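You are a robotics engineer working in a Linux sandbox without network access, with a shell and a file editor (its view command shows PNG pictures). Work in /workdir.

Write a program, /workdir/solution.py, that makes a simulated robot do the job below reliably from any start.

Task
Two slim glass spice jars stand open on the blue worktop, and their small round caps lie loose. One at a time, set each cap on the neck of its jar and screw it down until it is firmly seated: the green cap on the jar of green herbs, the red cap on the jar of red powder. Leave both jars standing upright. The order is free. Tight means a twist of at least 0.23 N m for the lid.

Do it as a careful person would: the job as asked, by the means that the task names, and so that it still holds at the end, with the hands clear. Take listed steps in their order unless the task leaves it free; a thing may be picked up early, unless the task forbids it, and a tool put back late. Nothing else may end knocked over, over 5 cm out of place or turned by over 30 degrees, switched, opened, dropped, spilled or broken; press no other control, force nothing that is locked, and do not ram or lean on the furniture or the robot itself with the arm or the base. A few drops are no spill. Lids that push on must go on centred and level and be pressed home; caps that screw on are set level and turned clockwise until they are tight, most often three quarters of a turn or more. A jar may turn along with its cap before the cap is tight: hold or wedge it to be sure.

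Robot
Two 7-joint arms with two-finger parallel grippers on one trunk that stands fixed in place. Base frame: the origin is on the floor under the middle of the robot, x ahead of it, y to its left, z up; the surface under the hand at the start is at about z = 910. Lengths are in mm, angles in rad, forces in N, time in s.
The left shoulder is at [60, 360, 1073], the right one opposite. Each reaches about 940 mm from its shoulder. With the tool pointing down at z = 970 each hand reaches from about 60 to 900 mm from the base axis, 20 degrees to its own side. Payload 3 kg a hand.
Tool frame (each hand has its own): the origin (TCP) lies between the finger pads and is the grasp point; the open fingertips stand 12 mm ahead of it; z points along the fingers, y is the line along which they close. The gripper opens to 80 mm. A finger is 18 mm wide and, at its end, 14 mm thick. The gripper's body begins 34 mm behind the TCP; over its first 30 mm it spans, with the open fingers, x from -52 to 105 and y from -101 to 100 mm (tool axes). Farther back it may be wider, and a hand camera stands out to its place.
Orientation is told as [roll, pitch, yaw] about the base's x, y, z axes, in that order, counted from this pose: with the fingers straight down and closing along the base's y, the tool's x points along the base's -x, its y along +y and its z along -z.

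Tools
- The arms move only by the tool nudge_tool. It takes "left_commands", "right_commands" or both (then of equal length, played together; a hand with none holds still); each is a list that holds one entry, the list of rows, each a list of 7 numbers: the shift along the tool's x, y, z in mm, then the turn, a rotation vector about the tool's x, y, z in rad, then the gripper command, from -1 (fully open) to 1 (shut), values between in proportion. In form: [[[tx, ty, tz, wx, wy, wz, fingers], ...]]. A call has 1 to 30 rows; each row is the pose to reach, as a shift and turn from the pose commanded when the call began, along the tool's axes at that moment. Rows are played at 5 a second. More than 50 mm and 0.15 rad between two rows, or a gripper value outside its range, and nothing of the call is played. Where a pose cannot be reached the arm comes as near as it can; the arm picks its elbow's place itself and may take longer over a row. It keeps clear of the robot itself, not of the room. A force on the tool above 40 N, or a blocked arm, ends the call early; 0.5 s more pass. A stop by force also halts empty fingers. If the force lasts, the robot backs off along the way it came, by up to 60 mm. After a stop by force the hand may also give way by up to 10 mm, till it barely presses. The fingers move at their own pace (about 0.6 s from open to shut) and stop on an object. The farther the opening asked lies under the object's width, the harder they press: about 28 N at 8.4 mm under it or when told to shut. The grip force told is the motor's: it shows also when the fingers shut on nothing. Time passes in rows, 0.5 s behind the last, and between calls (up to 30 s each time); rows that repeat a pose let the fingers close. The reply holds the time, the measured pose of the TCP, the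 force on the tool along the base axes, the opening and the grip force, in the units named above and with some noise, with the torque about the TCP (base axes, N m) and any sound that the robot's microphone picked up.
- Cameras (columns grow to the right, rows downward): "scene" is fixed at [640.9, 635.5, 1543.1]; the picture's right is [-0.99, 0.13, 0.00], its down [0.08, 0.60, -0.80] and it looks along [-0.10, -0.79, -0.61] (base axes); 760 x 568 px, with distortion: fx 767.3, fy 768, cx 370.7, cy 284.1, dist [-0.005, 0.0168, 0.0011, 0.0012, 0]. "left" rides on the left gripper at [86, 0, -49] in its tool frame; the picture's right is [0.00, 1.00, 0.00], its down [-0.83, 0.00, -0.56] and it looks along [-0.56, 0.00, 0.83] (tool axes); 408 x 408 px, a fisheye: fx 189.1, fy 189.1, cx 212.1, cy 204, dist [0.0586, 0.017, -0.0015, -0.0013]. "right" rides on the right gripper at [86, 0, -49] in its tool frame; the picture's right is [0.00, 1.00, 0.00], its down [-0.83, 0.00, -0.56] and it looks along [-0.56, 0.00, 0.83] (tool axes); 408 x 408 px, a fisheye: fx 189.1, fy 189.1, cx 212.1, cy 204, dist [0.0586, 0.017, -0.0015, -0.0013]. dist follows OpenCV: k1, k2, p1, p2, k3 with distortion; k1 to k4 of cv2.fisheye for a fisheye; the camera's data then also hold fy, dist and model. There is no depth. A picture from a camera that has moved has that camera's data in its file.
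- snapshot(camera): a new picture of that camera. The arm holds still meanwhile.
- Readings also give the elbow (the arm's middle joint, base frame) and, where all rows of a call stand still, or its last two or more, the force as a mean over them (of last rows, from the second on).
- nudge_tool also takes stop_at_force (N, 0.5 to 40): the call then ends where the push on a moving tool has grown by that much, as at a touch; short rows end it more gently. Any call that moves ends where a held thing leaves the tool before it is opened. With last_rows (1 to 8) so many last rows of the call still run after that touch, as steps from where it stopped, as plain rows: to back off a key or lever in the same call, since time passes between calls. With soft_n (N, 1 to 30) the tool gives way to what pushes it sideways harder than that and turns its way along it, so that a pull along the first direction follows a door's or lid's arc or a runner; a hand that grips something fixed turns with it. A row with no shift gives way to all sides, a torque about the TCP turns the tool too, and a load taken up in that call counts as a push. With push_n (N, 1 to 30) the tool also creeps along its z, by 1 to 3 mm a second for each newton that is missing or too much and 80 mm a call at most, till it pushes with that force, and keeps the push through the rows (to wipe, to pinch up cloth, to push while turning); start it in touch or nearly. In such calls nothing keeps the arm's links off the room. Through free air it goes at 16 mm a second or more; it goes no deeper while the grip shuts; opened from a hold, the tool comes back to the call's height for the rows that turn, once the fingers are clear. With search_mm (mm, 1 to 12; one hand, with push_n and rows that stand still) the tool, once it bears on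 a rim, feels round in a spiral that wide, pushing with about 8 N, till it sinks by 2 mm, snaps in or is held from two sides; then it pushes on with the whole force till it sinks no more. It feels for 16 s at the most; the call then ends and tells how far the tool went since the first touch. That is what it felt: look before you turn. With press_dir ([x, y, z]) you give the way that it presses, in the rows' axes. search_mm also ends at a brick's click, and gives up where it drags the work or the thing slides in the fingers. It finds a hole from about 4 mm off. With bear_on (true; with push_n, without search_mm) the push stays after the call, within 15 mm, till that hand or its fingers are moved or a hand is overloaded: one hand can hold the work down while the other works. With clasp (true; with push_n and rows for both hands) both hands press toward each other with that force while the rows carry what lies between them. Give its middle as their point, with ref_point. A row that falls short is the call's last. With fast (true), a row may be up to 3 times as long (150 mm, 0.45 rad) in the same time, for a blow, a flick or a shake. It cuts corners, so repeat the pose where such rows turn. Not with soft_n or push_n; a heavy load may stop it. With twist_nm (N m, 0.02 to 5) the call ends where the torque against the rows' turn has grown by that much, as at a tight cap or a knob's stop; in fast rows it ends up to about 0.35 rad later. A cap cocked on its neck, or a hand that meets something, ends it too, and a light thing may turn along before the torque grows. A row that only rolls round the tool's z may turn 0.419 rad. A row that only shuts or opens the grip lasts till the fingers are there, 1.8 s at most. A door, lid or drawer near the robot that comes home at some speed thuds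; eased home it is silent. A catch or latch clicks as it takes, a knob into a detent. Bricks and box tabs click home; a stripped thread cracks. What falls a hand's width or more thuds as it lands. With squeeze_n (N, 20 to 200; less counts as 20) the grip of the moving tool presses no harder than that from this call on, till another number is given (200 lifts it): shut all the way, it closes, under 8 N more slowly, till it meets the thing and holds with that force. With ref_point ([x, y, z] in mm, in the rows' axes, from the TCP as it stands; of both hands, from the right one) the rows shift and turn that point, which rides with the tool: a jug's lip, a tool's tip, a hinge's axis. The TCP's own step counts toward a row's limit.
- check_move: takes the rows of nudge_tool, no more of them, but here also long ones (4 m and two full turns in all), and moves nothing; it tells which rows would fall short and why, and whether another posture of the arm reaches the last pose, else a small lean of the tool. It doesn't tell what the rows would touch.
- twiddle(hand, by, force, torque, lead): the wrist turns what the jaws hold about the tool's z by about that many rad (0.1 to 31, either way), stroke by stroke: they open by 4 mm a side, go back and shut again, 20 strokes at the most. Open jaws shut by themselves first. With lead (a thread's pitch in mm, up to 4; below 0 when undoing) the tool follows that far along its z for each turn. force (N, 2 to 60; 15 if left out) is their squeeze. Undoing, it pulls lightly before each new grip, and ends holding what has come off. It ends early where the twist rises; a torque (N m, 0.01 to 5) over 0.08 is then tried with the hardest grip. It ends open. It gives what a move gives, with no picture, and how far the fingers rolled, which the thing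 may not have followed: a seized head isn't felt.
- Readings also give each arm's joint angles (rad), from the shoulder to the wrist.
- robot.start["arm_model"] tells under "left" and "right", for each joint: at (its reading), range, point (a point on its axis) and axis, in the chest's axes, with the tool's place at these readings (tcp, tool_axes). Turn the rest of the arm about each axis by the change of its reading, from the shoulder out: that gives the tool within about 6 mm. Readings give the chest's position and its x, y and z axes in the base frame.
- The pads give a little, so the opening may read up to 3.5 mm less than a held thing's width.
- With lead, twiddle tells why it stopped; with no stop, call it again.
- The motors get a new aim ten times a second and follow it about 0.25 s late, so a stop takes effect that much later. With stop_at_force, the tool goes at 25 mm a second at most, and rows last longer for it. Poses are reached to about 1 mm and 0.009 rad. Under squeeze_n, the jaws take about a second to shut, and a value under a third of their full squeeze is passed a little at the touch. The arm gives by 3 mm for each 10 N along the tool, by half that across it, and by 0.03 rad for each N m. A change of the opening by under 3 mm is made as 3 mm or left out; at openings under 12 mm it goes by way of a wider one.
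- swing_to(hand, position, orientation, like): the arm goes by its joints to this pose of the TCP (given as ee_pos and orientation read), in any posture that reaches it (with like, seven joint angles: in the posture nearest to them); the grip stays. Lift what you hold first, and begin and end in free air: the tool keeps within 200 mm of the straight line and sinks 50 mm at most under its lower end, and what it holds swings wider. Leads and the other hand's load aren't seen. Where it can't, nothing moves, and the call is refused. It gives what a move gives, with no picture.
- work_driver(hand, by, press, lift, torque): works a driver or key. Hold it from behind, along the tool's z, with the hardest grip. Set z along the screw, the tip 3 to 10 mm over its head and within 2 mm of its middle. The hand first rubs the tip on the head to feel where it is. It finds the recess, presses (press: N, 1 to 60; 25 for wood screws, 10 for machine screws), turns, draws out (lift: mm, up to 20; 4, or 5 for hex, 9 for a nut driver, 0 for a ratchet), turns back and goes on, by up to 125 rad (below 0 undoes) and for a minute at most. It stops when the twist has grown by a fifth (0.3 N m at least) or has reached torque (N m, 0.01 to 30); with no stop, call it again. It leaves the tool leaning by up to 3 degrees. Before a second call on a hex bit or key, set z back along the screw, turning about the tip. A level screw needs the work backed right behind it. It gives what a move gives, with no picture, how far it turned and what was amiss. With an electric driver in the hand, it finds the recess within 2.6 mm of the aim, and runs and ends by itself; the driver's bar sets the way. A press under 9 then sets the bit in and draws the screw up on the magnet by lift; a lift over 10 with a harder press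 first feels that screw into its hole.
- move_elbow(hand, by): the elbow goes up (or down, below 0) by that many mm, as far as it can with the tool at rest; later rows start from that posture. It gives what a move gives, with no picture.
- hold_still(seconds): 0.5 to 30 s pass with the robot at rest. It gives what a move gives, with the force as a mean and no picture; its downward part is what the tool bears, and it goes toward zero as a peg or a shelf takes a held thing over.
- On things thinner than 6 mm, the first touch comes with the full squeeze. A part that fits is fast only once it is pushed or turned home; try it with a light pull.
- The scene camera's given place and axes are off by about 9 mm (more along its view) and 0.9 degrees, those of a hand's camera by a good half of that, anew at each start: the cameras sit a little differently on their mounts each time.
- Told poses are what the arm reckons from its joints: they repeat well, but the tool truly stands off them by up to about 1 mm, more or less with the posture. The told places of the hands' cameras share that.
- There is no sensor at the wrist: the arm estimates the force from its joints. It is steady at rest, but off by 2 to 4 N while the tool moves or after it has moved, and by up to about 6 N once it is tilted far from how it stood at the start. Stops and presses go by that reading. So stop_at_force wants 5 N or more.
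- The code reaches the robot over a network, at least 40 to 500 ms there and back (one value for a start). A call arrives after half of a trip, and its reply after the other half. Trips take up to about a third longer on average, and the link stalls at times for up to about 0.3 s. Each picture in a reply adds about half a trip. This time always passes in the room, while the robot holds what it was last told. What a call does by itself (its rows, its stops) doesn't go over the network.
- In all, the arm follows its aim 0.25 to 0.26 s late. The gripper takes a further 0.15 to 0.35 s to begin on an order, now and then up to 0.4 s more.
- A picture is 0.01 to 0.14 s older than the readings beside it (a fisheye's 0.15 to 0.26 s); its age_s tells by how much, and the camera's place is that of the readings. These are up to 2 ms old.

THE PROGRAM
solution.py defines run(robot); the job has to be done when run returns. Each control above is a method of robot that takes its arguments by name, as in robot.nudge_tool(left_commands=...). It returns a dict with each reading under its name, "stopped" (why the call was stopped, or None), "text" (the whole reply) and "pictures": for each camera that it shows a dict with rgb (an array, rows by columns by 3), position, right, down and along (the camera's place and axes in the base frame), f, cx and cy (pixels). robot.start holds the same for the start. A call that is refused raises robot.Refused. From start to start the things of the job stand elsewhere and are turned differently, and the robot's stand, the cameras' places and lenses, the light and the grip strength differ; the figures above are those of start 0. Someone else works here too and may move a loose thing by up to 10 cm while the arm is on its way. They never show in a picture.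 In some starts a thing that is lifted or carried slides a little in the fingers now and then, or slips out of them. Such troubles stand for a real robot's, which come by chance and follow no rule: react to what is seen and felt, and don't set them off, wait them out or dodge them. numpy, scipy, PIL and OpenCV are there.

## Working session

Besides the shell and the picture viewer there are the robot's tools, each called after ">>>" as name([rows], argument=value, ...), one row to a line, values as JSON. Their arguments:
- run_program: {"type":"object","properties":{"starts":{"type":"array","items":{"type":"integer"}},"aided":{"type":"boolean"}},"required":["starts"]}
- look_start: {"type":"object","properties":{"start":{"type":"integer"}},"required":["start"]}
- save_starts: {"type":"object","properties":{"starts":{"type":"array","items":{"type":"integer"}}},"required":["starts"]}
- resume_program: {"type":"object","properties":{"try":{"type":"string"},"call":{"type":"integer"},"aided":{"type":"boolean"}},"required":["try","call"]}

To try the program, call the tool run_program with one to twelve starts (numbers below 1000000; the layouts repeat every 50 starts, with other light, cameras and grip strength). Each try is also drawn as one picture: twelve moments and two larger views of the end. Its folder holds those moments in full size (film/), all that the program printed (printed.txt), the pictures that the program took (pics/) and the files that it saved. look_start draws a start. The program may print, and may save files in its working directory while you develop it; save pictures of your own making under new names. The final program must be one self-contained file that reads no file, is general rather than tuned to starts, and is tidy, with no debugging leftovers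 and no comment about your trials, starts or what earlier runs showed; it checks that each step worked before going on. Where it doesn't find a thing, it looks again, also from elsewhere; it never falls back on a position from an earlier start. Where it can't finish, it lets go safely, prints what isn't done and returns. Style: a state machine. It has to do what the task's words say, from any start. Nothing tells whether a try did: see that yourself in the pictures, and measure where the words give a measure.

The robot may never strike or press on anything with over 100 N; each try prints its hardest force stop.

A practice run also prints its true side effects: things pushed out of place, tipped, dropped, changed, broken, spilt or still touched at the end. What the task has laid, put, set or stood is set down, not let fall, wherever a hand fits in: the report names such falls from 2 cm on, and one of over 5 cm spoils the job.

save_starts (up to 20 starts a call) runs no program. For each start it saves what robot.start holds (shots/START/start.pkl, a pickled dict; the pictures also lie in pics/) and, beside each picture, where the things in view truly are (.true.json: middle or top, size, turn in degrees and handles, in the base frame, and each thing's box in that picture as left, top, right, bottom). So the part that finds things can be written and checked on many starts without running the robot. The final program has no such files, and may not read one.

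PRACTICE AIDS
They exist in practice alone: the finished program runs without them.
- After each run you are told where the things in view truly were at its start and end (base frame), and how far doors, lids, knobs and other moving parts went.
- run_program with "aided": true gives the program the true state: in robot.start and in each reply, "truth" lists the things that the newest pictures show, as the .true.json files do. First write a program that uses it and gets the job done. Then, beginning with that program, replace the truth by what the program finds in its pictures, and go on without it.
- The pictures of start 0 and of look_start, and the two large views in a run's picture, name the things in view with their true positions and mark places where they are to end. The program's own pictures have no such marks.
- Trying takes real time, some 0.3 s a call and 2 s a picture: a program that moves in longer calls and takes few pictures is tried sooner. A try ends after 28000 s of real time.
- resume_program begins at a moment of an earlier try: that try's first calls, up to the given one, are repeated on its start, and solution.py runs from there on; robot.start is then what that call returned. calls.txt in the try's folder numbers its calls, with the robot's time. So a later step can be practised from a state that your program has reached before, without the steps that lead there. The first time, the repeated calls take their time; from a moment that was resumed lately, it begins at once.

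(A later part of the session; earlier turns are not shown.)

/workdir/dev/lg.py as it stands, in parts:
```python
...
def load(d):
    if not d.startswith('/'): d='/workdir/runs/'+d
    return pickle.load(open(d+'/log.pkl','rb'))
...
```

```bash
cd /workdir; cat src/e_job.py; cat dev/mk.sh; cat dev/lg.py dev/sm.py
```

```text
# -------------------------------------------------------------------- the job

# Where the hands look from: hand, place and facings in degrees. The later ones are for what is still missing.
STATIONS = [("left", (550.0, 70.0), (225, 135, 45)), ("right", (600.0, -220.0), (135, 225, 315)),
            ("right", (700.0, -400.0), (120, 210, 300)), ("left", (700.0, 200.0), (240, 150, 60)),
            ("right", (440.0, -330.0), (120, 210, 300)), ("left", (440.0, 180.0), (240, 150, 60))]
LOOK_Z = TABLE + 260.0
WIDTHS = {"cap": (35.5, 40.0), "neck": (29.5, 36.5), "body": (39.0, 45.0)}
HOVER = 5.0         # how far above the worktop a thing is shifted
LEG = 30.0          # how far a jar is carried between two looks at it
PLAY = 1.0          # how far off the neck's middle a cap still goes on
AIMS = np.stack(np.meshgrid(*[np.linspace(-6.0, 6.0, 49)] * 2), -1)
TWIST = 0.5
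MAX_TROUBLES, MAX_SHIFTS, MAX_TAPS, MAX_TURN = 12, 14, 25, 15.0


def named(thing):
    return f"the {thing.colour} {thing.kind}"


class Job:
    """The state machine: each state does one step, checks it and returns the next state."""

    def __init__(self, robot):
        self.arms = Arms(robot)
        self.scene = Scene(self.arms.mounts.values())
        self.views = [self.arms.view(hand, robot.start["pictures"][hand]) for hand in HANDS]
        self.open = list(COLOURS)
        self.step = None
        self.taken_at = None
        self.shifts = 0

    def run(self):
        state, troubles = self.survey, 0
        while state and troubles < MAX_TROUBLES + 3:
            try:
                state = state()
            except Trouble as trouble:
                print(f"{state.__name__}: {trouble}")
                troubles += 1
                state = self.recover if troubles < MAX_TROUBLES else self.leave
        print("Not screwed on: " + " and ".join(self.open) if self.open else "Both caps are on tight.")

    # What the states have in common

    @property
    def jar(self):
        return Thing("jar", self.step.colour)

    def look(self, hand):
        """A new view, which must not show bare worktop where something stood."""
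        view = self.arms.view(hand)
        for thing in self.scene.index:
            if view.bare(thing, self.scene[thing]):
                raise Trouble(f"{named(thing)} is no longer where it was")
        return view

    def confirm(self, hand, thing):
        """A new view, which must show the thing where it is believed to be."""
        view = self.look(hand)
        if view.fit(thing, self.scene[thing], 6.0) is None:
            self.arms.failed.append((hand, self.arms.pose(hand)))
            raise Trouble(f"{named(thing)} doesn't show where it should")
        return view

    def pinpoint(self, hand, thing, grip):
        """Measures a thing's place from two sides with an upright hand, which ends over it."""
        above = at(grip, self.scene[thing], TRAVEL_Z)
        views = []
        for facing in (grip.facing + np.copysign(np.pi / 2, neutral(hand, above) - grip.facing), grip.facing):
            self.arms.travel(hand, above._replace(facing=facing))
            views.append(self.look(hand))
        if not self.scene.measure(views, [thing]):
            self.arms.failed.append((hand, grip))
            raise Trouble(f"{named(thing)} doesn't show where it should")

    def feel(self, hand, part):
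        low, high = WIDTHS[part]
        if not low < self.arms.width(hand) < high:
            raise Trouble(f"the {hand} hand doesn't hold the {part}: its opening is {self.arms.width(hand):.1f}")

    def grip(self, hand, part):
        self.arms.fingers(hand, SHUT)
        self.feel(hand, part)

    def take(self, hand, thing, grip):
        """Comes down on a thing from above, looks at it once more and grips it."""
        place, z = self.scene[thing], grip.pads[2]
        top = TABLE + HEIGHT[thing.kind]
        self.arms.go(hand, at(grip, place, top + 25.0), 20.0, stop_at_force=8)
        if thing.kind == "jar":
            self.confirm(hand, thing)
        else:
            self.look(hand)
        self.arms.go(hand, at(grip, place, z + 12.0), 5.0, stop_at_force=8)
        self.arms.go(hand, at(grip, place), 4.0, within=0.8, stop_at_force=8)
        self.grip(hand, part_of(thing, self.scene.capped))

    def set_down(self, hand, z):
        """Lowers what the hand holds till it stands on the worktop, and lets go."""
        self.arms.height(hand, z - 3.0, 1.5, stop_at_force=5)
        self.arms.fingers(hand, SPAN)

    def hang(self, hand, jar, lift):
        """Where a held jar's foot is seen, counted from the fingers."""
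        pads = self.arms.pose(hand).pads[:2]
        found = self.arms.view(hand).fit(jar, pads, 6.0, lift)
        if found is None:
            raise Trouble(f"{named(jar)} doesn't hang straight in the fingers")
        return found.place - pads

    def carry(self, hand, thing, start, path):
        """Carries a thing just above the worktop; a jar is watched for sliding in the fingers."""
        hung = self.hang(hand, thing, 0.0) if thing.kind == "jar" else None
        self.arms.height(hand, start.pads[2] + HOVER, 2.5)
        for here, there in zip([start.pads[:2]] + path, path):
            for place in np.linspace(here, there, int(length(there - here) / LEG) + 2)[1:]:
                self.arms.go(hand, at(start, place, start.pads[2] + HOVER), 8.0)
                self.feel(hand, part_of(thing, self.scene.capped))
                if hung is not None and length(self.hang(hand, thing, HOVER) - hung) > 3.5:
                    raise Trouble(f"{named(thing)} has slid in the fingers")

    def turn(self, angle, step):
        """Turns the cap clockwise under a light push: (angle turned, whether the twist stopped it)."""
        before, down = self.arms.pose(TURNER), np.array(self.arms.downward(TURNER))
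        rows = [[0, 0, 0, *(a * down)] for a in np.linspace(0.0, angle, int(np.ceil(abs(angle) / step)) + 1)[1:]]
        self.arms.play(TURNER, rows, ref_point=[0.0, 0.0, PAD], push_n=6, press_dir=down.tolist(), twist_nm=TWIST)
        return before.facing - self.arms.pose(TURNER).facing, "torque" in (self.arms.now["stopped"] or "")

    def let_go_of_cap(self):
        """Takes the push off the cap before opening, which would else flick the jar."""
        self.arms.still(TURNER, 4, push_n=1, press_dir=self.arms.downward(TURNER))
        self.arms.fingers(TURNER, SPAN)

    def let_go_of_jar(self):
        pose = self.arms.pose(HOLDER)
        self.arms.fingers(HOLDER, 80.0)
        self.arms.move(HOLDER, pose._replace(pads=pose.pads - STAND_OFF * heading(pose.facing)), 15.0)

    def clear_hands(self):
        """Puts a carried cap back, lets go of everything and takes both hands out of the way."""
        home, self.taken_at = self.taken_at, None
        if home is not None and self.arms.width(self.step.hand) > WIDTHS["cap"][0]:
            self.arms.height(self.step.hand, CARRY_Z, 10.0)
            self.arms.go(self.step.hand, at(home, home.pads, CARRY_Z), 25.0)
            self.arms.height(self.step.hand, home.pads[2] + 10.0, 10.0, stop_at_force=6)
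            self.set_down(self.step.hand, home.pads[2])
        for hand in HANDS:
            pose = self.arms.pose(hand)
            if pose.lean < -1.0 and pose.pads[2] < TRAVEL_Z:
                if self.arms.opening[hand] == SHUT:
                    self.let_go_of_jar()
                self.arms.height(hand, TRAVEL_Z + 10.0)
            elif self.arms.opening[hand] == SHUT:
                self.arms.fingers(hand, SPAN)
            self.arms.park(hand)

    # The states

    def survey(self):
        """Finds everything anew, from more stations while something is missing."""
        views, self.views = self.views, []
        for number, (hand, place, facings) in enumerate(STATIONS):
            self.arms.park(other(hand))
            for facing in np.radians(facings):
                self.arms.travel(hand, Pose(point(place, LOOK_Z), facing, 0.0))
                views.append(self.arms.view(hand))
            if number:
                missing = self.scene.find(views)
                if not missing:
                    return self.choose
        print("Not found: " + ", ".join(map(named, missing)))
        return self.leave

    def choose(self):
        """Picks the next step from where everything stands."""
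        if not self.open or self.shifts >= MAX_SHIFTS:
            return self.leave
        self.step = Planner(self.scene, self.arms.failed).next_step(self.open)
        if self.step is None:
            raise Trouble("no way found to get at the jars and caps")
        if isinstance(self.step, Shift):
            return self.shift
        return self.hold_jar if self.step.colour in self.scene.capped else self.fetch_cap

    def shift(self):
        """Takes a jar or a cap to a better place."""
        thing, hand, grip, path = self.step
        self.shifts += 1
        self.arms.park(other(hand))
        self.arms.opening[hand] = SPAN
        above = at(grip, grip.pads, TRAVEL_Z)
        self.arms.travel(hand, above if in_reach(hand, above) else at(grip, grip.pads, TRAVEL_Z - 30.0))
        self.scene.measure([self.look(hand)], [thing])
        self.take(hand, thing, grip)
        start = self.arms.pose(hand)
        try:
            self.carry(hand, thing, start, path)
        finally:
            self.set_down(hand, start.pads[2])
        self.scene.put(thing, self.arms.pose(hand).pads)
        self.arms.height(hand, TRAVEL_Z)
        self.scene.measure([self.confirm(hand, thing)], [thing])
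        return self.choose

    def fetch_cap(self):
        """Takes the cap and brings it over the neck."""
        colour, hand, grip, _ = self.step
        cap = Thing("cap", colour)
        self.arms.park(other(hand))
        self.arms.opening[hand] = SPAN
        self.pinpoint(hand, self.jar, grip)
        self.pinpoint(hand, cap, grip)
        self.take(hand, cap, grip)
        self.taken_at = self.arms.pose(hand)
        self.arms.height(hand, CARRY_Z)
        self.feel(hand, "cap")
        self.arms.go(hand, at(grip, self.scene[self.jar], CARRY_Z))
        self.feel(hand, "cap")
        self.confirm(hand, self.jar)
        return self.set_on

    def set_on(self):
        """Lowers the cap over the neck; where it lands on the rim, tries the likeliest place not yet tried."""
        colour, hand, grip, _ = self.step
        ahead = heading(grip.facing)[:2]
        off_middle = (self.scene[Thing("cap", colour)] - self.taken_at.pads[:2]) @ ahead
        aims = self.scene[self.jar] - off_middle * ahead + AIMS
        chance = (1.0 + (length(AIMS) / 2.5) ** 2) ** -3
        on_rim = self.taken_at.pads[2] + RIM - TABLE
        z = on_rim + 8.0
        for _ in range(MAX_TAPS):
            best = np.unravel_index(cv2.GaussianBlur(chance, (0, 0), 2.5).argmax(), chance.shape)
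            self.arms.go(hand, at(grip, aims[best], z), 5.0, within=0.4)
            touched = self.arms.height(hand, on_rim - 18.0, 2.0, stop_at_force=5)
            self.feel(hand, "cap")
            pads = self.arms.pose(hand).pads
            if not touched:
                raise Trouble("the cap meets no neck")
            if pads[2] < on_rim - 4.5:
                self.taken_at = None
                self.arms.fingers(hand, SPAN)
                self.scene.cover(colour)
                return self.hold_jar
            chance[length(aims - pads[:2]) < PLAY] *= 0.1
            z = pads[2] + 3.0
            self.arms.height(hand, z, 3.0)
        raise Trouble("the cap doesn't go over the neck")

    def hold_jar(self):
        """The holder grips the jar's body from the side."""
        place, bearing = self.scene[self.jar], self.step.bearing
        self.arms.park(TURNER)
        self.arms.park(HOLDER)
        self.arms.opening[HOLDER] = 80.0
        self.arms.go(HOLDER, holding(place, bearing, STAND_OFF, TRAVEL_Z + 10.0))
        self.look(HOLDER)
        self.arms.go(HOLDER, holding(place, bearing, STAND_OFF), 10.0, stop_at_force=10)
        if not self.scene.shows_cap([self.confirm(HOLDER, self.jar)], self.step.colour):
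            raise Trouble(f"the cap doesn't show on {named(self.jar)}")
        self.arms.go(HOLDER, holding(place, bearing), 8.0, within=0.8, stop_at_force=10)
        self.grip(HOLDER, "body")
        pads, ahead = self.arms.pose(HOLDER).pads[:2], heading(bearing)[:2]
        self.scene.put(self.jar, pads + ahead * ((place - pads) @ ahead))
        return self.screw

    def screw(self):
        """Turns the cap stroke by stroke till the twist stops it twice in the same place."""
        start = Pose(point(self.scene[self.jar], TURN_Z), self.step.bearing + STROKE_START, TURN_LEAN)
        self.arms.opening[TURNER] = SPAN
        self.arms.travel(TURNER, at(start, start.pads, TRAVEL_Z))
        self.arms.go(TURNER, at(start, start.pads, TURN_Z + 25.0), 20.0, stop_at_force=8)
        self.arms.go(TURNER, at(start, start.pads, TURN_Z + 8.0), 5.0, stop_at_force=8)
        total = 0.0
        while total < MAX_TURN:
            self.arms.go(TURNER, at(start, start.pads, TURN_Z - min(0.57 * total, 3.0)), within=0.8)
            self.grip(TURNER, "cap")
            self.feel(HOLDER, "body")
            angle, stopped = self.turn(STROKE, 0.1 if total < 2.5 else 0.05)
            if stopped:
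                more, stopped = self.turn(0.3, 0.025)
                angle += more
            total += angle
            self.feel(TURNER, "cap")
            self.let_go_of_cap()
            if stopped:
                print("total", round(total, 2), round(more, 2))
                return self.release
        raise Trouble("the cap doesn't get tight")

    def release(self):
        """Lets go of the jar and makes sure that it stands with its cap on."""
        self.arms.height(TURNER, TRAVEL_Z)
        self.arms.park(TURNER)
        self.let_go_of_jar()
        if not self.scene.shows_cap([self.confirm(HOLDER, self.jar)], self.step.colour):
            raise Trouble(f"the cap doesn't show on {named(self.jar)}")
        self.open.remove(self.step.colour)
        self.clear_hands()
        return self.choose

    def recover(self):
        self.clear_hands()
        return self.survey

    def leave(self):
        self.clear_hands()


def other(hand):
    return HANDS[1 - HANDS.index(hand)]


def run(robot):
    Job(robot).run()
cd /workdir; cat src/a_head.py src/b_vision.py src/c_plan.py src/d_arms.py src/e_job.py > dev/sol.py
if [ "$1" = final ]; then cp dev/sol.py solution.py; else cat dev/sol.py dev/harness.py > solution.py; fi
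python -c "import ast;ast.parse(open('/workdir/solution.py').read())"; wc -l solution.py
import pickle,sys,numpy as np,cv2
np.set_printoptions(precision=1,suppress=True,linewidth=220)
def load(d):
    if not d.startswith('/'): d='/workdir/runs/'+d
    return pickle.load(open(d+'/log.pkl','rb'))
def truth(r): return [(t['name'][:3],t['centre'],t.get('tilt')) for t in r.get('truth') or [] if t['name'] in('lid','spice jar')]
if __name__=='__main__':
    L=load(sys.argv[1]); a=int(sys.argv[2]) if len(sys.argv)>2 else 0; b=int(sys.argv[3]) if len(sys.argv)>3 else 9999
    seen=[]; step=None; n=0; ims=[]
    for i,(name,k,r,st,ex) in enumerate(L):
        new=[t for t in truth(r) if not any(t[0]==s[0] and np.abs(np.array(t[1])-s[1]).max()<.5 and t[2]==s[2] for s in seen)]
        seen=[s for s in seen if not any(t[0]==s[0] and np.abs(np.array(t[1])-s[1]).max()<20 for t in new)]+new
        if not a<=i<b: continue
        if ex.get('step')!=step: step=ex.get('step'); print('   STEP',(step or '').replace('array','').replace('np.float64','')[:200])
        h=k.get('camera') or ('left' if 'left_commands' in k else 'right')
        w='/'.join(s for s in st if s not in('play','move','still','view','call'))
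        tr=' '.join(f'{t[0]}{[int(v) for v in t[1]]}{"/%d"%t[2] if t[2] else ""}' for t in new).replace(', ',',')
        if name=='snapshot':
            print(i,w,'PIC',h[0],tr); im=r['pictures'][h]['rgb'][:,:,::-1].copy(); cv2.putText(im,f'{i} {st[0]} {h}',(3,16),0,.55,(0,255,255),2); ims.append(im)
        elif name!='start':
            print(i,w,h[0],f"t{r['time']:.0f}",np.array(r[h+'_ee_pos']),'F',np.array(r[h+'_ft_force']).round(),'w',r[h+'_width'],(r['stopped'] or '')[:75].replace('stopped in ','').replace('the force on the tool changed by as much','touch'),tr,[l[:80] for l in r['text'].split('\n') if not l.startswith(('left','right','chest','time','stopped','stops so'))] or '')
        else: print(tr)
    ims=ims[:20]
    if ims:
        while len(ims)%5: ims.append(ims[0]*0)
        cv2.imwrite('/workdir/dev/z.png',np.vstack([np.hstack(ims[i:i+5]) for i in range(0,len(ims),5)]))
# short summary of runs
from lg import *
import glob,os
for d in sorted(glob.glob('/workdir/runs/%s_start*'%sys.argv[1]),key=lambda s:int(s.split('start')[1])):
    L=load(d); taps=[]; prev=None; sh=0; fmax=0
    for name,k,r,st,ex in L[1:]:
        s=st[0] if st else None
        if s=='set_on' and prev!='set_on': taps.append(0)
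        if s=='set_on' and k.get('stop_at_force'): taps[-1]+=1
        if s=='shift' and prev!='shift': sh+=1
        prev=s
        for h in('left','right'):
            if h+'_ft_force' in r: fmax=max(fmax,np.linalg.norm(r[h+'_ft_force']))
    tilt=max([t['tilt'] for e in L for t in e[2].get('truth') or [] if t['name']=='spice jar'] or [-1])
    print(os.path.basename(d),'calls',len(L),'pics',sum(e[0]=='snapshot' for e in L),'taps',taps,'F%.0f'%fmax,'jartilt',tilt,'|',open(d+'/printed.txt').read().replace('\n',' | ')[:int(sys.argv[2]) if len(sys.argv)>2 else 0])
```

```bash
cd /workdir/dev; cat harness.py; cat ../runs/024_start3/printed.txt; python sm.py 024; python lg.py 024_start3 0 60 | cut -c1-220
```

```text
# ---- development harness
import pickle, sys, traceback
class Spy:
    def __init__(s, r):
        s.r, s.start, s.Refused, s.log = r, r.start, r.Refused, [('start', {}, dict(r.start), [], {})]
        s.job = None
    def __getattr__(s, name):
        f = getattr(s.r, name)
        def call(**k):
            rep = f(**k)
            fr, st = sys._getframe(1), []
            while fr: st.append(fr.f_code.co_name); fr = fr.f_back
            j = s.job; extra = {}
            if j: extra = dict(places={tuple(t): j.scene[t].copy() for t in j.scene.index}, mounts=[m.error.copy() for m in j.scene.mounts], step=repr(j.step), open=list(j.open), opening=dict(j.arms.opening))
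            s.log.append((name, k, dict(rep), st[:st.index('run')][::-1], extra))
            return rep
        return call
def run(robot):
    spy = Spy(robot)
    try:
        spy.job = Job(spy); spy.job.run()
    finally:
        for e in spy.log:
            if 'pictures' in e[2]: e[2]['pictures'] = {c: p for c, p in e[2]['pictures'].items() if c != 'scene'}
        pickle.dump(spy.log, open('log.pkl', 'wb'))
fetch_cap: the green cap is no longer where it was
fetch_cap: the green cap is no longer where it was
fetch_cap: the green cap is no longer where it was
fetch_cap: the green cap is no longer where it was
screw: the left hand didn't get to its place: out of reach
screw: the left hand didn't get to its place: out of reach
screw: the left hand didn't get to its place: out of reach
screw: the left hand didn't get to its place: out of reach
screw: the left hand didn't get to its place: out of reach
screw: the left hand didn't get to its place: out of reach
screw: the left hand didn't get to its place: out of reach
screw: the left hand didn't get to its place: out of reach
Not screwed on: green and red
024_start0 calls 266 pics 58 taps [2, 8] F9 jartilt 5 | 
024_start3 calls 420 pics 118 taps [1] F4 jartilt 1 | 
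024_start5 calls 194 pics 42 taps [1, 1] F9 jartilt 1 | 
spi[547,-54,960] spi[490,-267,960] lid[467,-180,919] lid[467,20,919]
   STEP None
1 survey/park/travel/go r t1 [ 330.  -430.3 1203.1] F [ 2.  0. -1.] w 80.0   
2 survey/travel/go l t4 [ 549.7   70.4 1173.3] F [-1. -0.  0.] w 80.0   
3 survey PIC l 
4 survey/travel/go l t7 [ 550.    69.9 1173.8] F [-1. -2.  0.] w 80.0   
5 survey PIC l 
6 survey/travel/go l t11 [ 550.    70.1 1174.2] F [-1. -1. -0.] w 80.0   
7 survey PIC l 
8 survey/park/travel/go l t14 [ 439.1  249.8 1188. ] F [-1.  2.  0.] w 80.0   
9 survey/park/travel/go l t17 [ 330.   429.7 1204.4] F [-1. -1. -1.] w 80.0   
10 survey/travel/go r t20 [ 599.8 -218.7 1174. ] F [0. 1. 0.] w 80.0   
11 survey PIC r 
12 survey/travel/go r t23 [ 600.2 -220.8 1173. ] F [ 0. -0. -0.] w 80.0   
13 survey PIC r 
14 survey/travel/go r t27 [ 600.  -220.2 1173.4] F [ 1. -0. -0.] w 80.0   
15 survey PIC r 
   STEP Capping(colour='green', hand='left', grip=Pose(pads=([466.26951065,  19.3824276 , 921.5       ]), facing=(1.5707963267948966), lean=0.0), bearing=(2.0943951023931953))
16 fetch_cap/park/travel/go r t33 [ 464.4 -324.5 1189. ] F [ 1. -1. -0.] w 80.0   
17 fetch_cap/park/travel/go r t36 [ 330.7 -431.  1204.1] F [ 2.  0. -1.] w 80.0   
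18 fetch_cap/pinpoint/travel/go l t39 [ 547.8  -54.  1092. ] F [-1. -1.  0.] w 60.0   
19 fetch_cap/pinpoint/look PIC l 
20 fetch_cap/pinpoint/travel/go l t43 [ 545.9  -53.8 1093.8] F [-2.  1.  0.] w 60.0   
21 fetch_cap/pinpoint/look PIC l 
22 fetch_cap/pinpoint/travel/go l t47 [ 465.4   19.4 1093.2] F [1. 0. 0.] w 60.0   
23 fetch_cap/pinpoint/look PIC l 
24 fetch_cap/pinpoint/travel/go l t51 [ 466.6   18.8 1093.2] F [-1.  1. -0.] w 60.0   
25 fetch_cap/pinpoint/look PIC l 
26 fetch_cap/take/go l t57 [466.8  19.7 956.1] F [-0. -1.  2.] w 60.0   
27 fetch_cap/take/look PIC l 
28 fetch_cap/take/go l t59 [465.8  19.6 937.5] F [-3. -1.  0.] w 60.0   
29 fetch_cap/take/go l t60 [466.8  19.3 925.5] F [-2.  0.  1.] w 60.0   
30 fetch_cap/take/grip/fingers l t62 [466.7  19.2 925. ] F [-2. -0.  2.] w 38.0  lid[467,20,919]/1 
31 fetch_cap/height l t64 [ 466.3   18.2 1042.7] F [ 1. -1. -1.] w 38.0  lid[466,19,1037]/1 
32 fetch_cap/go l t65 [ 546.1  -54.4 1044.4] F [-3.  0.  2.] w 38.0  lid[546,-54,1039]/1 
33 fetch_cap/confirm/look PIC l lid[546,-53,1038]/1
34 recover/clear_hands/height l t66 [ 546.1  -54.4 1043.1] F [-1. -1.  3.] w 38.0  lid[546,-54,1038]/1 
35 recover/clear_hands/go l t68 [ 466.5   19.8 1043.3] F [-1. -0.  1.] w 38.0  lid[466,21,1037]/1 
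36 recover/clear_hands/height l t73 [467.   19.2 935.1] F [-1.  1.  1.] w 38.0  lid[467,20,929]/1 
37 recover/clear_hands/set_down/height l t75 [466.8  19.  925. ] F [-0.  1.  1.] w 38.0 row 9 (left hand): touch as w lid[467,20,919] 
38 recover/clear_hands/set_down/fingers l t77 [466.8  19.  925. ] F [0. 1. 0.] w 60.0   
39 recover/clear_hands/park/travel/height l t78 [ 467.5   18.7 1063.4] F [ 0.  2. -1.] w 60.0   
40 recover/clear_hands/park/travel/go l t82 [ 329.1  430.5 1203.3] F [-1. -2.  0.] w 60.0   
41 survey/travel/go l t85 [ 548.8   67.6 1172.6] F [-2.  1.  0.] w 60.0   
42 survey PIC l 
43 survey/travel/go l t89 [ 552.4   72.1 1172.8] F [-2.  1.  2.] w 60.0   
44 survey/travel/go l t90 [ 550.    70.3 1174. ] F [0. 0. 0.] w 60.0   
45 survey PIC l 
46 survey/travel/go l t93 [ 549.7   70.1 1172.8] F [-1.  1. -1.] w 60.0   
47 survey PIC l 
48 survey/park/travel/go l t96 [ 438.7  249.8 1188.5] F [-2.  0. -1.] w 60.0   
49 survey/park/travel/go l t99 [ 332.   430.6 1203.8] F [-2. -0.  0.] w 60.0   
50 survey/travel/go r t102 [ 599.4 -220.1 1173.8] F [ 1.  0. -0.] w 80.0   
51 survey PIC r 
52 survey/travel/go r t107 [ 599.7 -219.1 1173.5] F [1. 0. 0.] w 80.0   
53 survey PIC r 
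54 survey/travel/go r t111 [ 600.4 -219.8 1173.5] F [ 1. -0.  0.] w 80.0   
55 survey PIC r 
   STEP Capping(colour='green', hand='left', grip=Pose(pads=([465.43372502,  19.01086959, 921.5       ]), facing=(1.5707963267948966), lean=0.0), bearing=(2.0943951023931953))
56 fetch_cap/park/travel/go r t116 [ 465.3 -325.6 1188.3] F [ 1.  1. -1.] w 80.0   
57 fetch_cap/park/travel/go r t119 [ 329.6 -429.1 1204.5] F [ 2.  1. -0.] w 80.0   
58 fetch_cap/pinpoint/travel/go l t123 [ 546.2  -55.1 1092.8] F [-0. -0.  0.] w 60.0   
59 fetch_cap/pinpoint/look PIC l 
```

```bash
cd /workdir/dev; python lg.py 024_start3 170 240 | cut -c1-220 | grep -v survey; python - <<'E'
from lg import *
L=load('024_start3')
for i,(n,k,r,st,ex) in enumerate(L):
    if st and st[0]=='screw' and i<240: print(i,st); print(r['text'][:900])
E
```

```text
   STEP Capping(colour='green', hand='left', grip=Pose(pads=([447.20838757,  18.08822809, 921.5       ]), facing=(1.5707963267948966), lean=0.0), bearing=(2.0943951023931953))
   STEP Capping(colour='green', hand='left', grip=Pose(pads=([444.30112183,  18.15875678, 921.5       ]), facing=(0.5235987755982987), lean=0.0), bearing=(2.0943951023931953))
175 fetch_cap/park/travel/go r t361 [ 463.7 -324.  1188.6] F [ 0. -0. -0.] w 80.0   
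176 fetch_cap/park/travel/go r t364 [ 330.3 -430.3 1203.9] F [ 1. -1. -1.] w 80.0   
177 fetch_cap/pinpoint/travel/go l t368 [ 545.1  -55.5 1091.5] F [-2.  1.  1.] w 60.0   
178 fetch_cap/pinpoint/look PIC l 
179 fetch_cap/pinpoint/travel/go l t371 [ 546.8  -54.2 1093.9] F [-1.  1.  1.] w 60.0   
180 fetch_cap/pinpoint/look PIC l 
181 fetch_cap/pinpoint/travel/go l t375 [ 444.4   17.6 1094.2] F [-1.  1.  0.] w 60.0   
182 fetch_cap/pinpoint/look PIC l 
183 fetch_cap/pinpoint/travel/go l t379 [ 443.8   17.8 1093.3] F [ 0. -2. -1.] w 60.0   
184 fetch_cap/pinpoint/look PIC l 
185 fetch_cap/take/go l t386 [445.1  18.5 955.5] F [-2. -1. -0.] w 60.0   
186 fetch_cap/take/look PIC l 
187 fetch_cap/take/go l t387 [444.2  18.  938. ] F [-3. -1.  0.] w 60.0   
188 fetch_cap/take/go l t388 [443.7  18.2 924.5] F [-0.  0.  0.] w 60.0   
189 fetch_cap/take/grip/fingers l t391 [443.7  18.3 924.5] F [-1.  0.  0.] w 38.5  lid[445,19,919] 
190 fetch_cap/height l t392 [ 444.2   18.8 1043.6] F [-0. -1. -0.] w 38.5  lid[445,19,1038] 
191 fetch_cap/go l t393 [ 546.9  -54.4 1044. ] F [-2. -2. -0.] w 38.5  lid[548,-54,1038]/1 
192 fetch_cap/confirm/look PIC l lid[548,-54,1038]
193 set_on/go l t395 [ 545.3  -54.1 1031.7] F [-2.  2. -0.] w 38.5  lid[546,-54,1026] 
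194 set_on/go l t396 [ 545.3  -54.1 1032.9] F [-1.  2. -1.] w 38.5  lid[546,-54,1028] 
195 set_on/height l t399 [ 546.   -54.9 1013.1] F [-1.  2.  0.] w 38.5 row 13 (left hand): touch as  spi[547,-55,960] lid[547,-54,1008] 
196 set_on/fingers l t400 [ 546.   -54.9 1013. ] F [-1.  3. -0.] w 60.5  lid[547,-55,1007] 
197 hold_jar/park/travel/height l t401 [ 545.8  -55.  1063.1] F [1. 2. 1.] w 60.5   
198 hold_jar/park/travel/go l t404 [ 437.3  186.8 1135.4] F [ 0. -1. -0.] w 60.5   
199 hold_jar/park/travel/go l t407 [ 331.6  431.1 1202.1] F [ 1. -0.  0.] w 60.5   
200 hold_jar/go r t411 [ 575.6 -105.7 1100.7] F [1. 0. 1.] w 80.0   
201 hold_jar/look PIC r 
202 hold_jar/go r t417 [ 575.3 -105.3  966.1] F [ 1.  0. -1.] w 80.0   
203 hold_jar/confirm/look PIC r 
204 hold_jar/go r t420 [548.4 -58.3 966.2] F [ 0. -0. -2.] w 80.0   
205 hold_jar/grip/fingers r t422 [548.4 -58.4 966.4] F [ 0. -0. -2.] w 42.2  lid[547,-55,1008] 
206 screw/travel/go l t426 [ 520.     2.2 1108.2] F [-0.  2.  2.] w 60.5   
207 screw/travel/go l t426 [ 520.3    2.6 1108.4] F [0. 1. 1.] w 60.5   
208 recover/clear_hands/park/travel/go l t429 [ 329.2  430.3 1203.2] F [-1. -0.  1.] w 60.5   
209 recover/clear_hands/let_go_of_jar/fingers r t431 [548.6 -57.9 966.4] F [-1.  0. -2.] w 80.0  lid[547,-55,1007] 
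210 recover/clear_hands/let_go_of_jar r t432 [ 576.4 -105.6  967.1] F [ 0.  1. -2.] w 80.0   
211 recover/clear_hands/height r t433 [ 576.9 -105.1 1100.8] F [ 1.  0. -2.] w 80.0   
212 recover/clear_hands/park/travel/go r t438 [ 330.  -430.5 1199.8] F [ 2. -1. -0.] w 80.0   
213 recover/clear_hands/park/travel/go r t438 [ 329.8 -430.1 1204.1] F [ 1. -0. -1.] w 80.0   
   STEP Capping(colour='green', hand=None, grip=None, bearing=(2.0943951023931953))
228 hold_jar/park/travel/go r t472 [ 465.3 -325.1 1188.2] F [ 1. -1. -0.] w 80.0   
229 hold_jar/park/travel/go r t474 [ 330.2 -430.2 1204.5] F [ 1. -1. -0.] w 80.0   
230 hold_jar/go r t478 [ 574.6 -105.7 1101.1] F [ 0.  1. -1.] w 80.0   
231 hold_jar/look PIC r 
232 hold_jar/go r t485 [ 576.1 -108.2  966.4] F [ 0. -1. -2.] w 80.0   
233 hold_jar/confirm/look PIC r 
234 hold_jar/go r t488 [548.  -59.7 966.4] F [-0. -1. -2.] w 80.0   
235 hold_jar/grip/fingers r t490 [548.  -59.7 966.7] F [-0.  0. -1.] w 42.5  spi[546,-55,960]/1 lid[545,-56,1008]/1 
236 screw/travel/go l t493 [ 518.1    4.1 1104.2] F [-0.  2.  1.] w 60.5   
237 screw/travel/go l t494 [ 518.3    4.3 1104.3] F [-0.  2.  1.] w 60.5   
238 recover/clear_hands/park/travel/go l t497 [ 329.   429.4 1204.5] F [-0.  1. -1.] w 60.5   
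239 recover/clear_hands/let_go_of_jar/fingers r t498 [548.  -59.6 966.7] F [ 1.  0. -2.] w 80.0  spi[546,-55,960] lid[546,-55,1007] 
206 ['screw', 'travel', 'go', 'move', 'play']
time: 425.5
left_ee_pos: [520.0, 2.2, 1108.2]
left_orientation: [-0.003, -0.384, -0.229]
left_ft_force: [-0.4, 1.8, 1.5]
left_torque: [-0.43, 0.27, -0.01]
left_width: 60.5
left_grip_force: 0.1
left_joint angles: [-1.625, 0.115, 2.334, 2.169, -0.377, 0.737, 0.709]
left_elbow: [120.9, 342.9, 1393.0]
left hand out of reach, approached as far as the arm can: row 13 (row 13: the arm would meet the other arm; short by 24.0 mm and 0.017 rad)
right_ee_pos: [548.6, -58.1, 966.4]
right_orientation: [0.04, 1.456, -1.007]
right_ft_force: [0.7, 0.4, -1.0]
right_torque: [0.06, 0.12, 0.12]
right_width: 42.2
right_grip_force: 32.6
right_joint angles: [-1.974, -1.176, 1.854, 1.887, 2.037, 2.487, 0.712]
right_elbow: [251.0, -115.0, 1173.1]
left joints allow a turn about the tool's z of: [0.175, -0.698]
chest position: [0.1, -0.3, 1072.9]
chest axes: [[1.0, -0.0001, 0.0], [0.0001, 1.0, 0.0001], [0.0, -0.00
207 ['screw', 'travel', 'go', 'move', 'play']
time: 426.3
left_ee_pos: [520.3, 2.6, 1108.4]
left_orientation: [-0.005, -0.386, -0.229]
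left_ft_force: [0.4, 1.4, 1.3]
left_torque: [-0.37, 0.35, -0.04]
left_width: 60.5
left_grip_force: 0.1
left_joint angles: [-1.625, 0.117, 2.334, 2.171, -0.379, 0.735, 0.71]
left_elbow: [120.9, 342.9, 1393.0]
left hand out of reach, approached as far as the arm can: row 1 (row 1: the arm would meet the other arm; short by 31.0 mm and 0.035 rad)
right_ee_pos: [548.6, -58.0, 966.4]
right_orientation: [0.036, 1.456, -1.013]
right_ft_force: [0.5, 0.0, -1.0]
right_torque: [0.04, 0.13, 0.12]
right_width: 42.2
right_grip_force: 32.6
right_joint angles: [-1.974, -1.176, 1.854, 1.887, 2.037, 2.487, 0.712]
right_elbow: [251.0, -115.0, 1173.1]
left joints allow a turn about the tool's z of: [0.175, -0.698]
chest position: [0.1, -0.1, 1072.9]
chest axes: [[1.0, 0.0, 0.0], [0.0, 1.0, 0.0], [0.0, 0.0, 1.0]]
236 ['screw', 'travel', 'go', 'move', 'play']
time: 493.2
left_ee_pos: [518.1, 4.1, 1104.2]
left_orientation: [0.004, -0.382, -0.234]
left_ft_force: [-0.3, 1.6, 1.2]
left_torque: [-0.33, 0.04, 0.12]
left_width: 60.5
left_grip_force: 0.0
left_joint angles: [-1.63, 0.117, 2.339, 2.18, -0.386, 0.733, 0.714]
left_elbow: [120.0, 342.9, 1393.8]
left hand out of reach, approached as far as the arm can: row 13 (row 13: the arm would meet the other arm; short by 27.0 mm and 0.017 rad)
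right_ee_pos: [548.0, -59.7, 966.7]
right_orientation: [0.012, 1.447, -1.04]
right_ft_force: [-0.3, 1.3, -0.5]
right_torque: [-0.13, 0.12, -0.03]
right_width: 42.5
right_grip_force: 32.3
right_joint angles: [-1.965, -1.187, 1.84, 1.899, 2.046, 2.492, 0.717]
right_elbow: [249.1, -112.0, 1171.1]
left joints allow a turn about the tool's z of: [0.175, -0.698]
chest position: [0.1, -0.1, 1072.9]
chest axes: [[1.0, -0.0001, 0.0], [0.0001, 1.0, -0.0001], [0.0, 0.0001
237 ['screw', 'travel', 'go', 'move', 'play']
time: 494.0
left_ee_pos: [518.3, 4.3, 1104.3]
left_orientation: [0.002, -0.382, -0.234]
left_ft_force: [-0.5, 1.5, 1.1]
left_torque: [-0.33, 0.02, 0.12]
left_width: 60.5
left_grip_force: 0.1
left_joint angles: [-1.63, 0.117, 2.339, 2.182, -0.386, 0.731, 0.714]
left_elbow: [120.2, 343.9, 1394.1]
left hand out of reach, approached as far as the arm can: row 1 (row 1: the arm would meet the other arm; short by 33.0 mm and 0.035 rad)
right_ee_pos: [548.0, -59.7, 966.7]
right_orientation: [0.01, 1.447, -1.042]
right_ft_force: [-0.3, 0.9, -0.5]
right_torque: [-0.14, 0.12, -0.02]
right_width: 42.5
right_grip_force: 32.5
right_joint angles: [-1.965, -1.189, 1.84, 1.899, 2.046, 2.492, 0.717]
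right_elbow: [249.1, -112.0, 1171.1]
left joints allow a turn about the tool's z of: [0.175, -0.698]
chest position: [0.1, -0.1, 1072.9]
chest axes: [[1.0, 0.0, 0.0], [0.0, 1.0, 0.0], [0.0, 0.0, 1.0]]
```

```bash
cd /workdir/dev; ls; cat > holds.py <<'E'
from lg import *
import glob,os,sys
from scipy.spatial.transform import Rotation as R
for d in sorted(glob.glob('/workdir/runs/%s_start*'%sys.argv[1])):
    if not os.path.exists(d+'/log.pkl'): continue
    try: L=load(d)
    except Exception as e: continue
    prev=None
    for e in L:
        if len(e)<5: break
        n,k,r,st,ex=e
        s=st[0] if st else None
        if s and 'screw' in s and prev!=s and 'right_elbow' in r:
            A=R.from_euler('xyz',r['right_orientation']).as_matrix()@np.diag([-1,1,-1.])
            b=np.degrees(np.arctan2(A[1,2],A[0,2])); p=np.array(r['right_ee_pos']); arm=p-207*A[:,2]-[60,-360,1073]
            print(os.path.basename(d),p.round(),'b%.0f'%b,'bend%.0f'%(b-np.degrees(np.arctan2(arm[1],arm[0]))),'len%.0f'%np.linalg.norm(arm),'elbow',np.array(r['right_elbow']).round(),np.array(r['right_joint angles']).round(1))
        if 'out of reach' in r.get('text',''): print('      ',st,[l[50:150] for l in r['text'].split('\n') if 'out of reach' in l])
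        prev=s
E
python holds.py '02*' | cut -c1-200 | head -70
```

```text
c2.py
c3.py
col.py
data.py
e1.py
e2.py
e3.py
e4.py
e5.py
e6.py
e7.py
exp_head.py
fe.py
ff.py
geo.py
harness.py
k1.py
k2.py
kin.py
lg.py
lib0.py
list.py
m_left0.png
m_right0.png
m_scene0.png
m_scene1.png
mk.sh
mont.py
mounts.py
p1.py
pres.py
prof.py
show.py
show2.py
sm.py
sol.py
src_v1
v1.py
v2.py
z.png
z2.png
024_start0 [635.  91. 967.] b90 bend67 len631 elbow [ 323. -324. 1263.] [-0.   0.7  0.6  1.8  1.6  0.9  0.7]
024_start0 [ 618. -113.  967.] b90 bend85 len564 elbow [ 276. -389. 1317.] [-0.3  0.5  0.4  2.1  1.5  1.3  0.6]
024_start3 [549. -58. 966.] b120 bend108 len610 elbow [ 251. -115. 1173.] [-2.  -1.2  1.9  1.9  2.   2.5  0.7]
       ['screw', 'travel', 'go', 'move', 'play'] ['rm can: row 13 (row 13: the arm would meet the other arm; short by 24.0 mm and 0.017 rad)']
       ['screw', 'travel', 'go', 'move', 'play'] ['rm can: row 1 (row 1: the arm would meet the other arm; short by 31.0 mm and 0.035 rad)']
024_start3 [548. -60. 967.] b120 bend108 len608 elbow [ 249. -112. 1171.] [-2.  -1.2  1.8  1.9  2.   2.5  0.7]
       ['screw', 'travel', 'go', 'move', 'play'] ['rm can: row 13 (row 13: the arm would meet the other arm; short by 27.0 mm and 0.017 rad)']
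       ['screw', 'travel', 'go', 'move', 'play'] ['rm can: row 1 (row 1: the arm would meet the other arm; short by 33.0 mm and 0.035 rad)']
024_start3 [548. -60. 967.] b120 bend108 len608 elbow [ 250. -112. 1168.] [-2.  -1.2  1.8  1.9  2.1  2.5  0.7]
       ['screw', 'travel', 'go', 'move', 'play'] ['rm can: row 13 (row 13: the arm would meet the other arm; short by 27.0 mm and 0.017 rad)']
       ['screw', 'travel', 'go', 'move', 'play'] ['rm can: row 1 (row 1: the arm would meet the other arm; short by 33.0 mm and 0.035 rad)']
024_start3 [547. -59. 966.] b120 bend108 len608 elbow [ 249. -114. 1174.] [-2.  -1.2  1.8  1.9  2.   2.5  0.7]
       ['screw', 'travel', 'go', 'move', 'play'] ['rm can: row 13 (row 13: the arm would meet the other arm; short by 28.0 mm and 0.017 rad)']
       ['screw', 'travel', 'go', 'move', 'play'] ['rm can: row 1 (row 1: the arm would meet the other arm; short by 33.0 mm and 0.035 rad)']
024_start3 [547. -59. 967.] b120 bend108 len608 elbow [ 250. -114. 1173.] [-2.  -1.2  1.8  1.9  2.   2.5  0.7]
       ['screw', 'travel', 'go', 'move', 'play'] ['rm can: row 13 (row 13: the arm would meet the other arm; short by 25.0 mm and 0.017 rad)']
       ['screw', 'travel', 'go', 'move', 'play'] ['rm can: row 1 (row 1: the arm would meet the other arm; short by 32.0 mm and 0.035 rad)']
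024_start3 [546. -60. 967.] b120 bend108 len605 elbow [ 247. -110. 1169.] [-2.  -1.2  1.8  1.9  2.1  2.5  0.7]
       ['screw', 'travel', 'go', 'move', 'play'] ['rm can: row 13 (row 13: the arm would meet the other arm; short by 30.0 mm and 0.035 rad)']
       ['screw', 'travel', 'go', 'move', 'play'] ['rm can: row 1 (row 1: the arm would meet the other arm; short by 34.0 mm and 0.035 rad)']
024_start3 [544. -61. 967.] b120 bend108 len605 elbow [ 248. -111. 1170.] [-2.  -1.2  1.8  1.9  2.   2.5  0.7]
       ['screw', 'travel', 'go', 'move', 'play'] ['rm can: row 13 (row 13: the arm would meet the other arm; short by 30.0 mm and 0.035 rad)']
       ['screw', 'travel', 'go', 'move', 'play'] ['rm can: row 1 (row 1: the arm would meet the other arm; short by 35.0 mm and 0.035 rad)']
024_start3 [545. -61. 966.] b120 bend108 len606 elbow [ 248. -110. 1166.] [-2.  -1.2  1.8  1.9  2.1  2.5  0.7]
       ['screw', 'travel', 'go', 'move', 'play'] ['rm can: row 13 (row 13: the arm would meet the other arm; short by 28.0 mm and 0.017 rad)']
       ['screw', 'travel', 'go', 'move', 'play'] ['rm can: row 1 (row 1: the arm would meet the other arm; short by 33.0 mm and 0.035 rad)']
024_start5 [591.  96. 967.] b105 bend81 len644 elbow [ 285. -238. 1276.] [ 0.5  0.6 -0.1  1.7  1.7  1.4  0.8]
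024_start5 [709.  64. 966.] b90 bend72 len691 elbow [ 318. -247. 1238.] [ 0.4  0.8 -0.1  1.5  1.8  1.3  0.9]
```

```bash
cd /workdir/dev; cat kin.py; python - <<'E'
from lg import *
import glob,os
from scipy.spatial.transform import Rotation as R
for d in sorted(glob.glob('/workdir/runs/0[12]*_start*')):
    if not os.path.exists(d+'/log.pkl'): continue
    try: L=load(d)
    except Exception as e: continue
    last=None
    for e in L:
        r=e[2]
        if not isinstance(r,dict) or 'right_elbow' not in r: continue
        A=R.from_euler('xyz',r['right_orientation']).as_matrix()@np.diag([-1,1,-1.])
        if abs(A[2,2])<.3 and 40<r['right_width']<44:
            b=np.degrees(np.arctan2(A[1,2],A[0,2])); p=np.array(r['right_ee_pos']); arm=p-207*A[:,2]-[60,-360,1073]
            if last is None or np.linalg.norm(p-last)>20:
                print(os.path.basename(d),p.round(),'b%.0f'%b,'bend%.0f'%(b-np.degrees(np.arctan2(arm[1],arm[0]))),'len%.0f'%np.linalg.norm(arm),'elbow',np.array(r['right_elbow']).round(),np.array(r['right_joint angles']).round(1))
            last=p
E
```

```text
import numpy as np
from scipy.spatial.transform import Rotation as Ro
class Arm:
    def __init__(s,m,chest=np.array([0,0,1073.])):
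        s.at=np.array(m['at']); s.lim=np.array(m['range']); s.pt=np.array(m['point'])+chest
        s.ax=np.array(m['axis']); s.ax/=np.linalg.norm(s.ax,axis=1)[:,None]
        s.tcp=np.array(m['tcp'])+chest; s.R=Ro.from_matrix(np.array(m['tool_axes']).T).as_matrix()
    def fk(s,q):
        q=np.atleast_2d(q); n=len(q); R=np.tile(np.eye(3),(n,1,1)); t=np.zeros((n,3)); P=[];A=[]
        for j in range(7):
            P.append(R@s.pt[j]+t); A.append(R@s.ax[j])
            Rj=Ro.from_rotvec((q[:,j]-s.at[j])[:,None]*s.ax[j]).as_matrix()
            t=t+np.einsum('nij,nj->ni',R,s.pt[j]-Rj@s.pt[j]); R=R@Rj
        return R@s.tcp+t,R@s.R,np.stack(P,1),np.stack(A,1)
    def step(s,q,p,R,W=np.ones(7),lam=1e-4):
        tp,tR,P,A=s.fk(q)
        e=np.concatenate([(p-tp)/1000,Ro.from_matrix(R@tR.transpose(0,2,1)).as_rotvec()*0.3],1)
        J=np.concatenate([np.cross(A,(tp[:,None]-P)/1000),A*0.3],2).transpose(0,2,1)*W
        dq=np.einsum('nji,nj->ni',J,np.linalg.solve(J@J.transpose(0,2,1)+lam*np.eye(6),e[...,None])[...,0])*W
        return dq,np.linalg.norm(e,axis=1)*1000
def side(beta,theta):
    z=np.array([np.cos(beta)*np.cos(theta),np.sin(beta)*np.cos(theta),-np.sin(theta)])
    x=np.array([np.cos(beta)*np.sin(theta),np.sin(beta)*np.sin(theta),np.cos(theta)])
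    return np.column_stack([x,np.cross(z,x),z])Traceback (most recent call last):
  File "<stdin>", line 10, in <module>
IndexError: tuple index out of range
```

```bash
cd /workdir/dev; python - <<'E'
from lg import *
import glob,os
from scipy.spatial.transform import Rotation as R
for d in sorted(glob.glob('/workdir/runs/0[12]*_start*')):
    if not os.path.exists(d+'/log.pkl'): continue
    try: L=load(d)
    except Exception as e: continue
    last=None
    for e in L:
        r=[x for x in e if isinstance(x,dict) and 'right_elbow' in x] if not isinstance(e,dict) else [e]
        if not r or 'right_elbow' not in r[0]: continue
        r=r[0]
        A=R.from_euler('xyz',r['right_orientation']).as_matrix()@np.diag([-1,1,-1.])
        if abs(A[2,2])<.3 and 40<r['right_width']<44:
            b=np.degrees(np.arctan2(A[1,2],A[0,2])); p=np.array(r['right_ee_pos']); arm=p-207*A[:,2]-[60,-360,1073]
            if last is None or np.linalg.norm(p-last)>20:
                print(os.path.basename(d),p.round(),'b%.0f'%b,'bend%.0f'%(b-np.degrees(np.arctan2(arm[1],arm[0]))),'len%.0f'%np.linalg.norm(arm),'elbow',np.array(r['right_elbow']).round(),np.array(r['right_joint angles']).round(1))
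            last=p
E
```

```text
010_start1 [560.  20. 967.] b70 bend46 len476 elbow [ 226. -300. 1348.] [0.2 0.3 0.3 2.3 2.2 1.  0.4]
012_start0 [700.  78. 967.] b75 bend53 len639 elbow [ 213.  -96. 1190.] [-1.9 -1.1  2.1  1.7  2.6  1.5  1.1]
012_start0 [652. -84. 967.] b90 bend83 len603 elbow [ 269. -194. 1261.] [-2.2 -0.8  2.2  1.9  2.   1.8  0.8]
012_start3 [550. -59. 966.] b120 bend108 len610 elbow [ 307. -401. 1282.] [-0.4  0.7  0.6  1.9  1.   1.4  0.8]
012_start3 [ 653. -146.  966.] b105 bend104 len651 elbow [ 316. -223. 1223.] [-2.4 -0.9  2.2  1.7  1.8  2.1  0.7]
024_start0 [636.  91. 967.] b90 bend67 len631 elbow [ 323. -324. 1263.] [-0.   0.7  0.6  1.8  1.6  0.9  0.7]
024_start0 [ 618. -112.  967.] b90 bend85 len564 elbow [ 276. -389. 1317.] [-0.3  0.5  0.4  2.1  1.5  1.3  0.6]
024_start3 [548. -58. 966.] b120 bend108 len609 elbow [ 251. -115. 1173.] [-2.  -1.2  1.9  1.9  2.   2.5  0.7]
024_start5 [591.  96. 967.] b105 bend81 len643 elbow [ 285. -238. 1276.] [ 0.5  0.6 -0.1  1.7  1.7  1.4  0.8]
024_start5 [709.  64. 966.] b90 bend72 len691 elbow [ 318. -247. 1238.] [ 0.4  0.8 -0.1  1.5  1.8  1.3  0.9]
```

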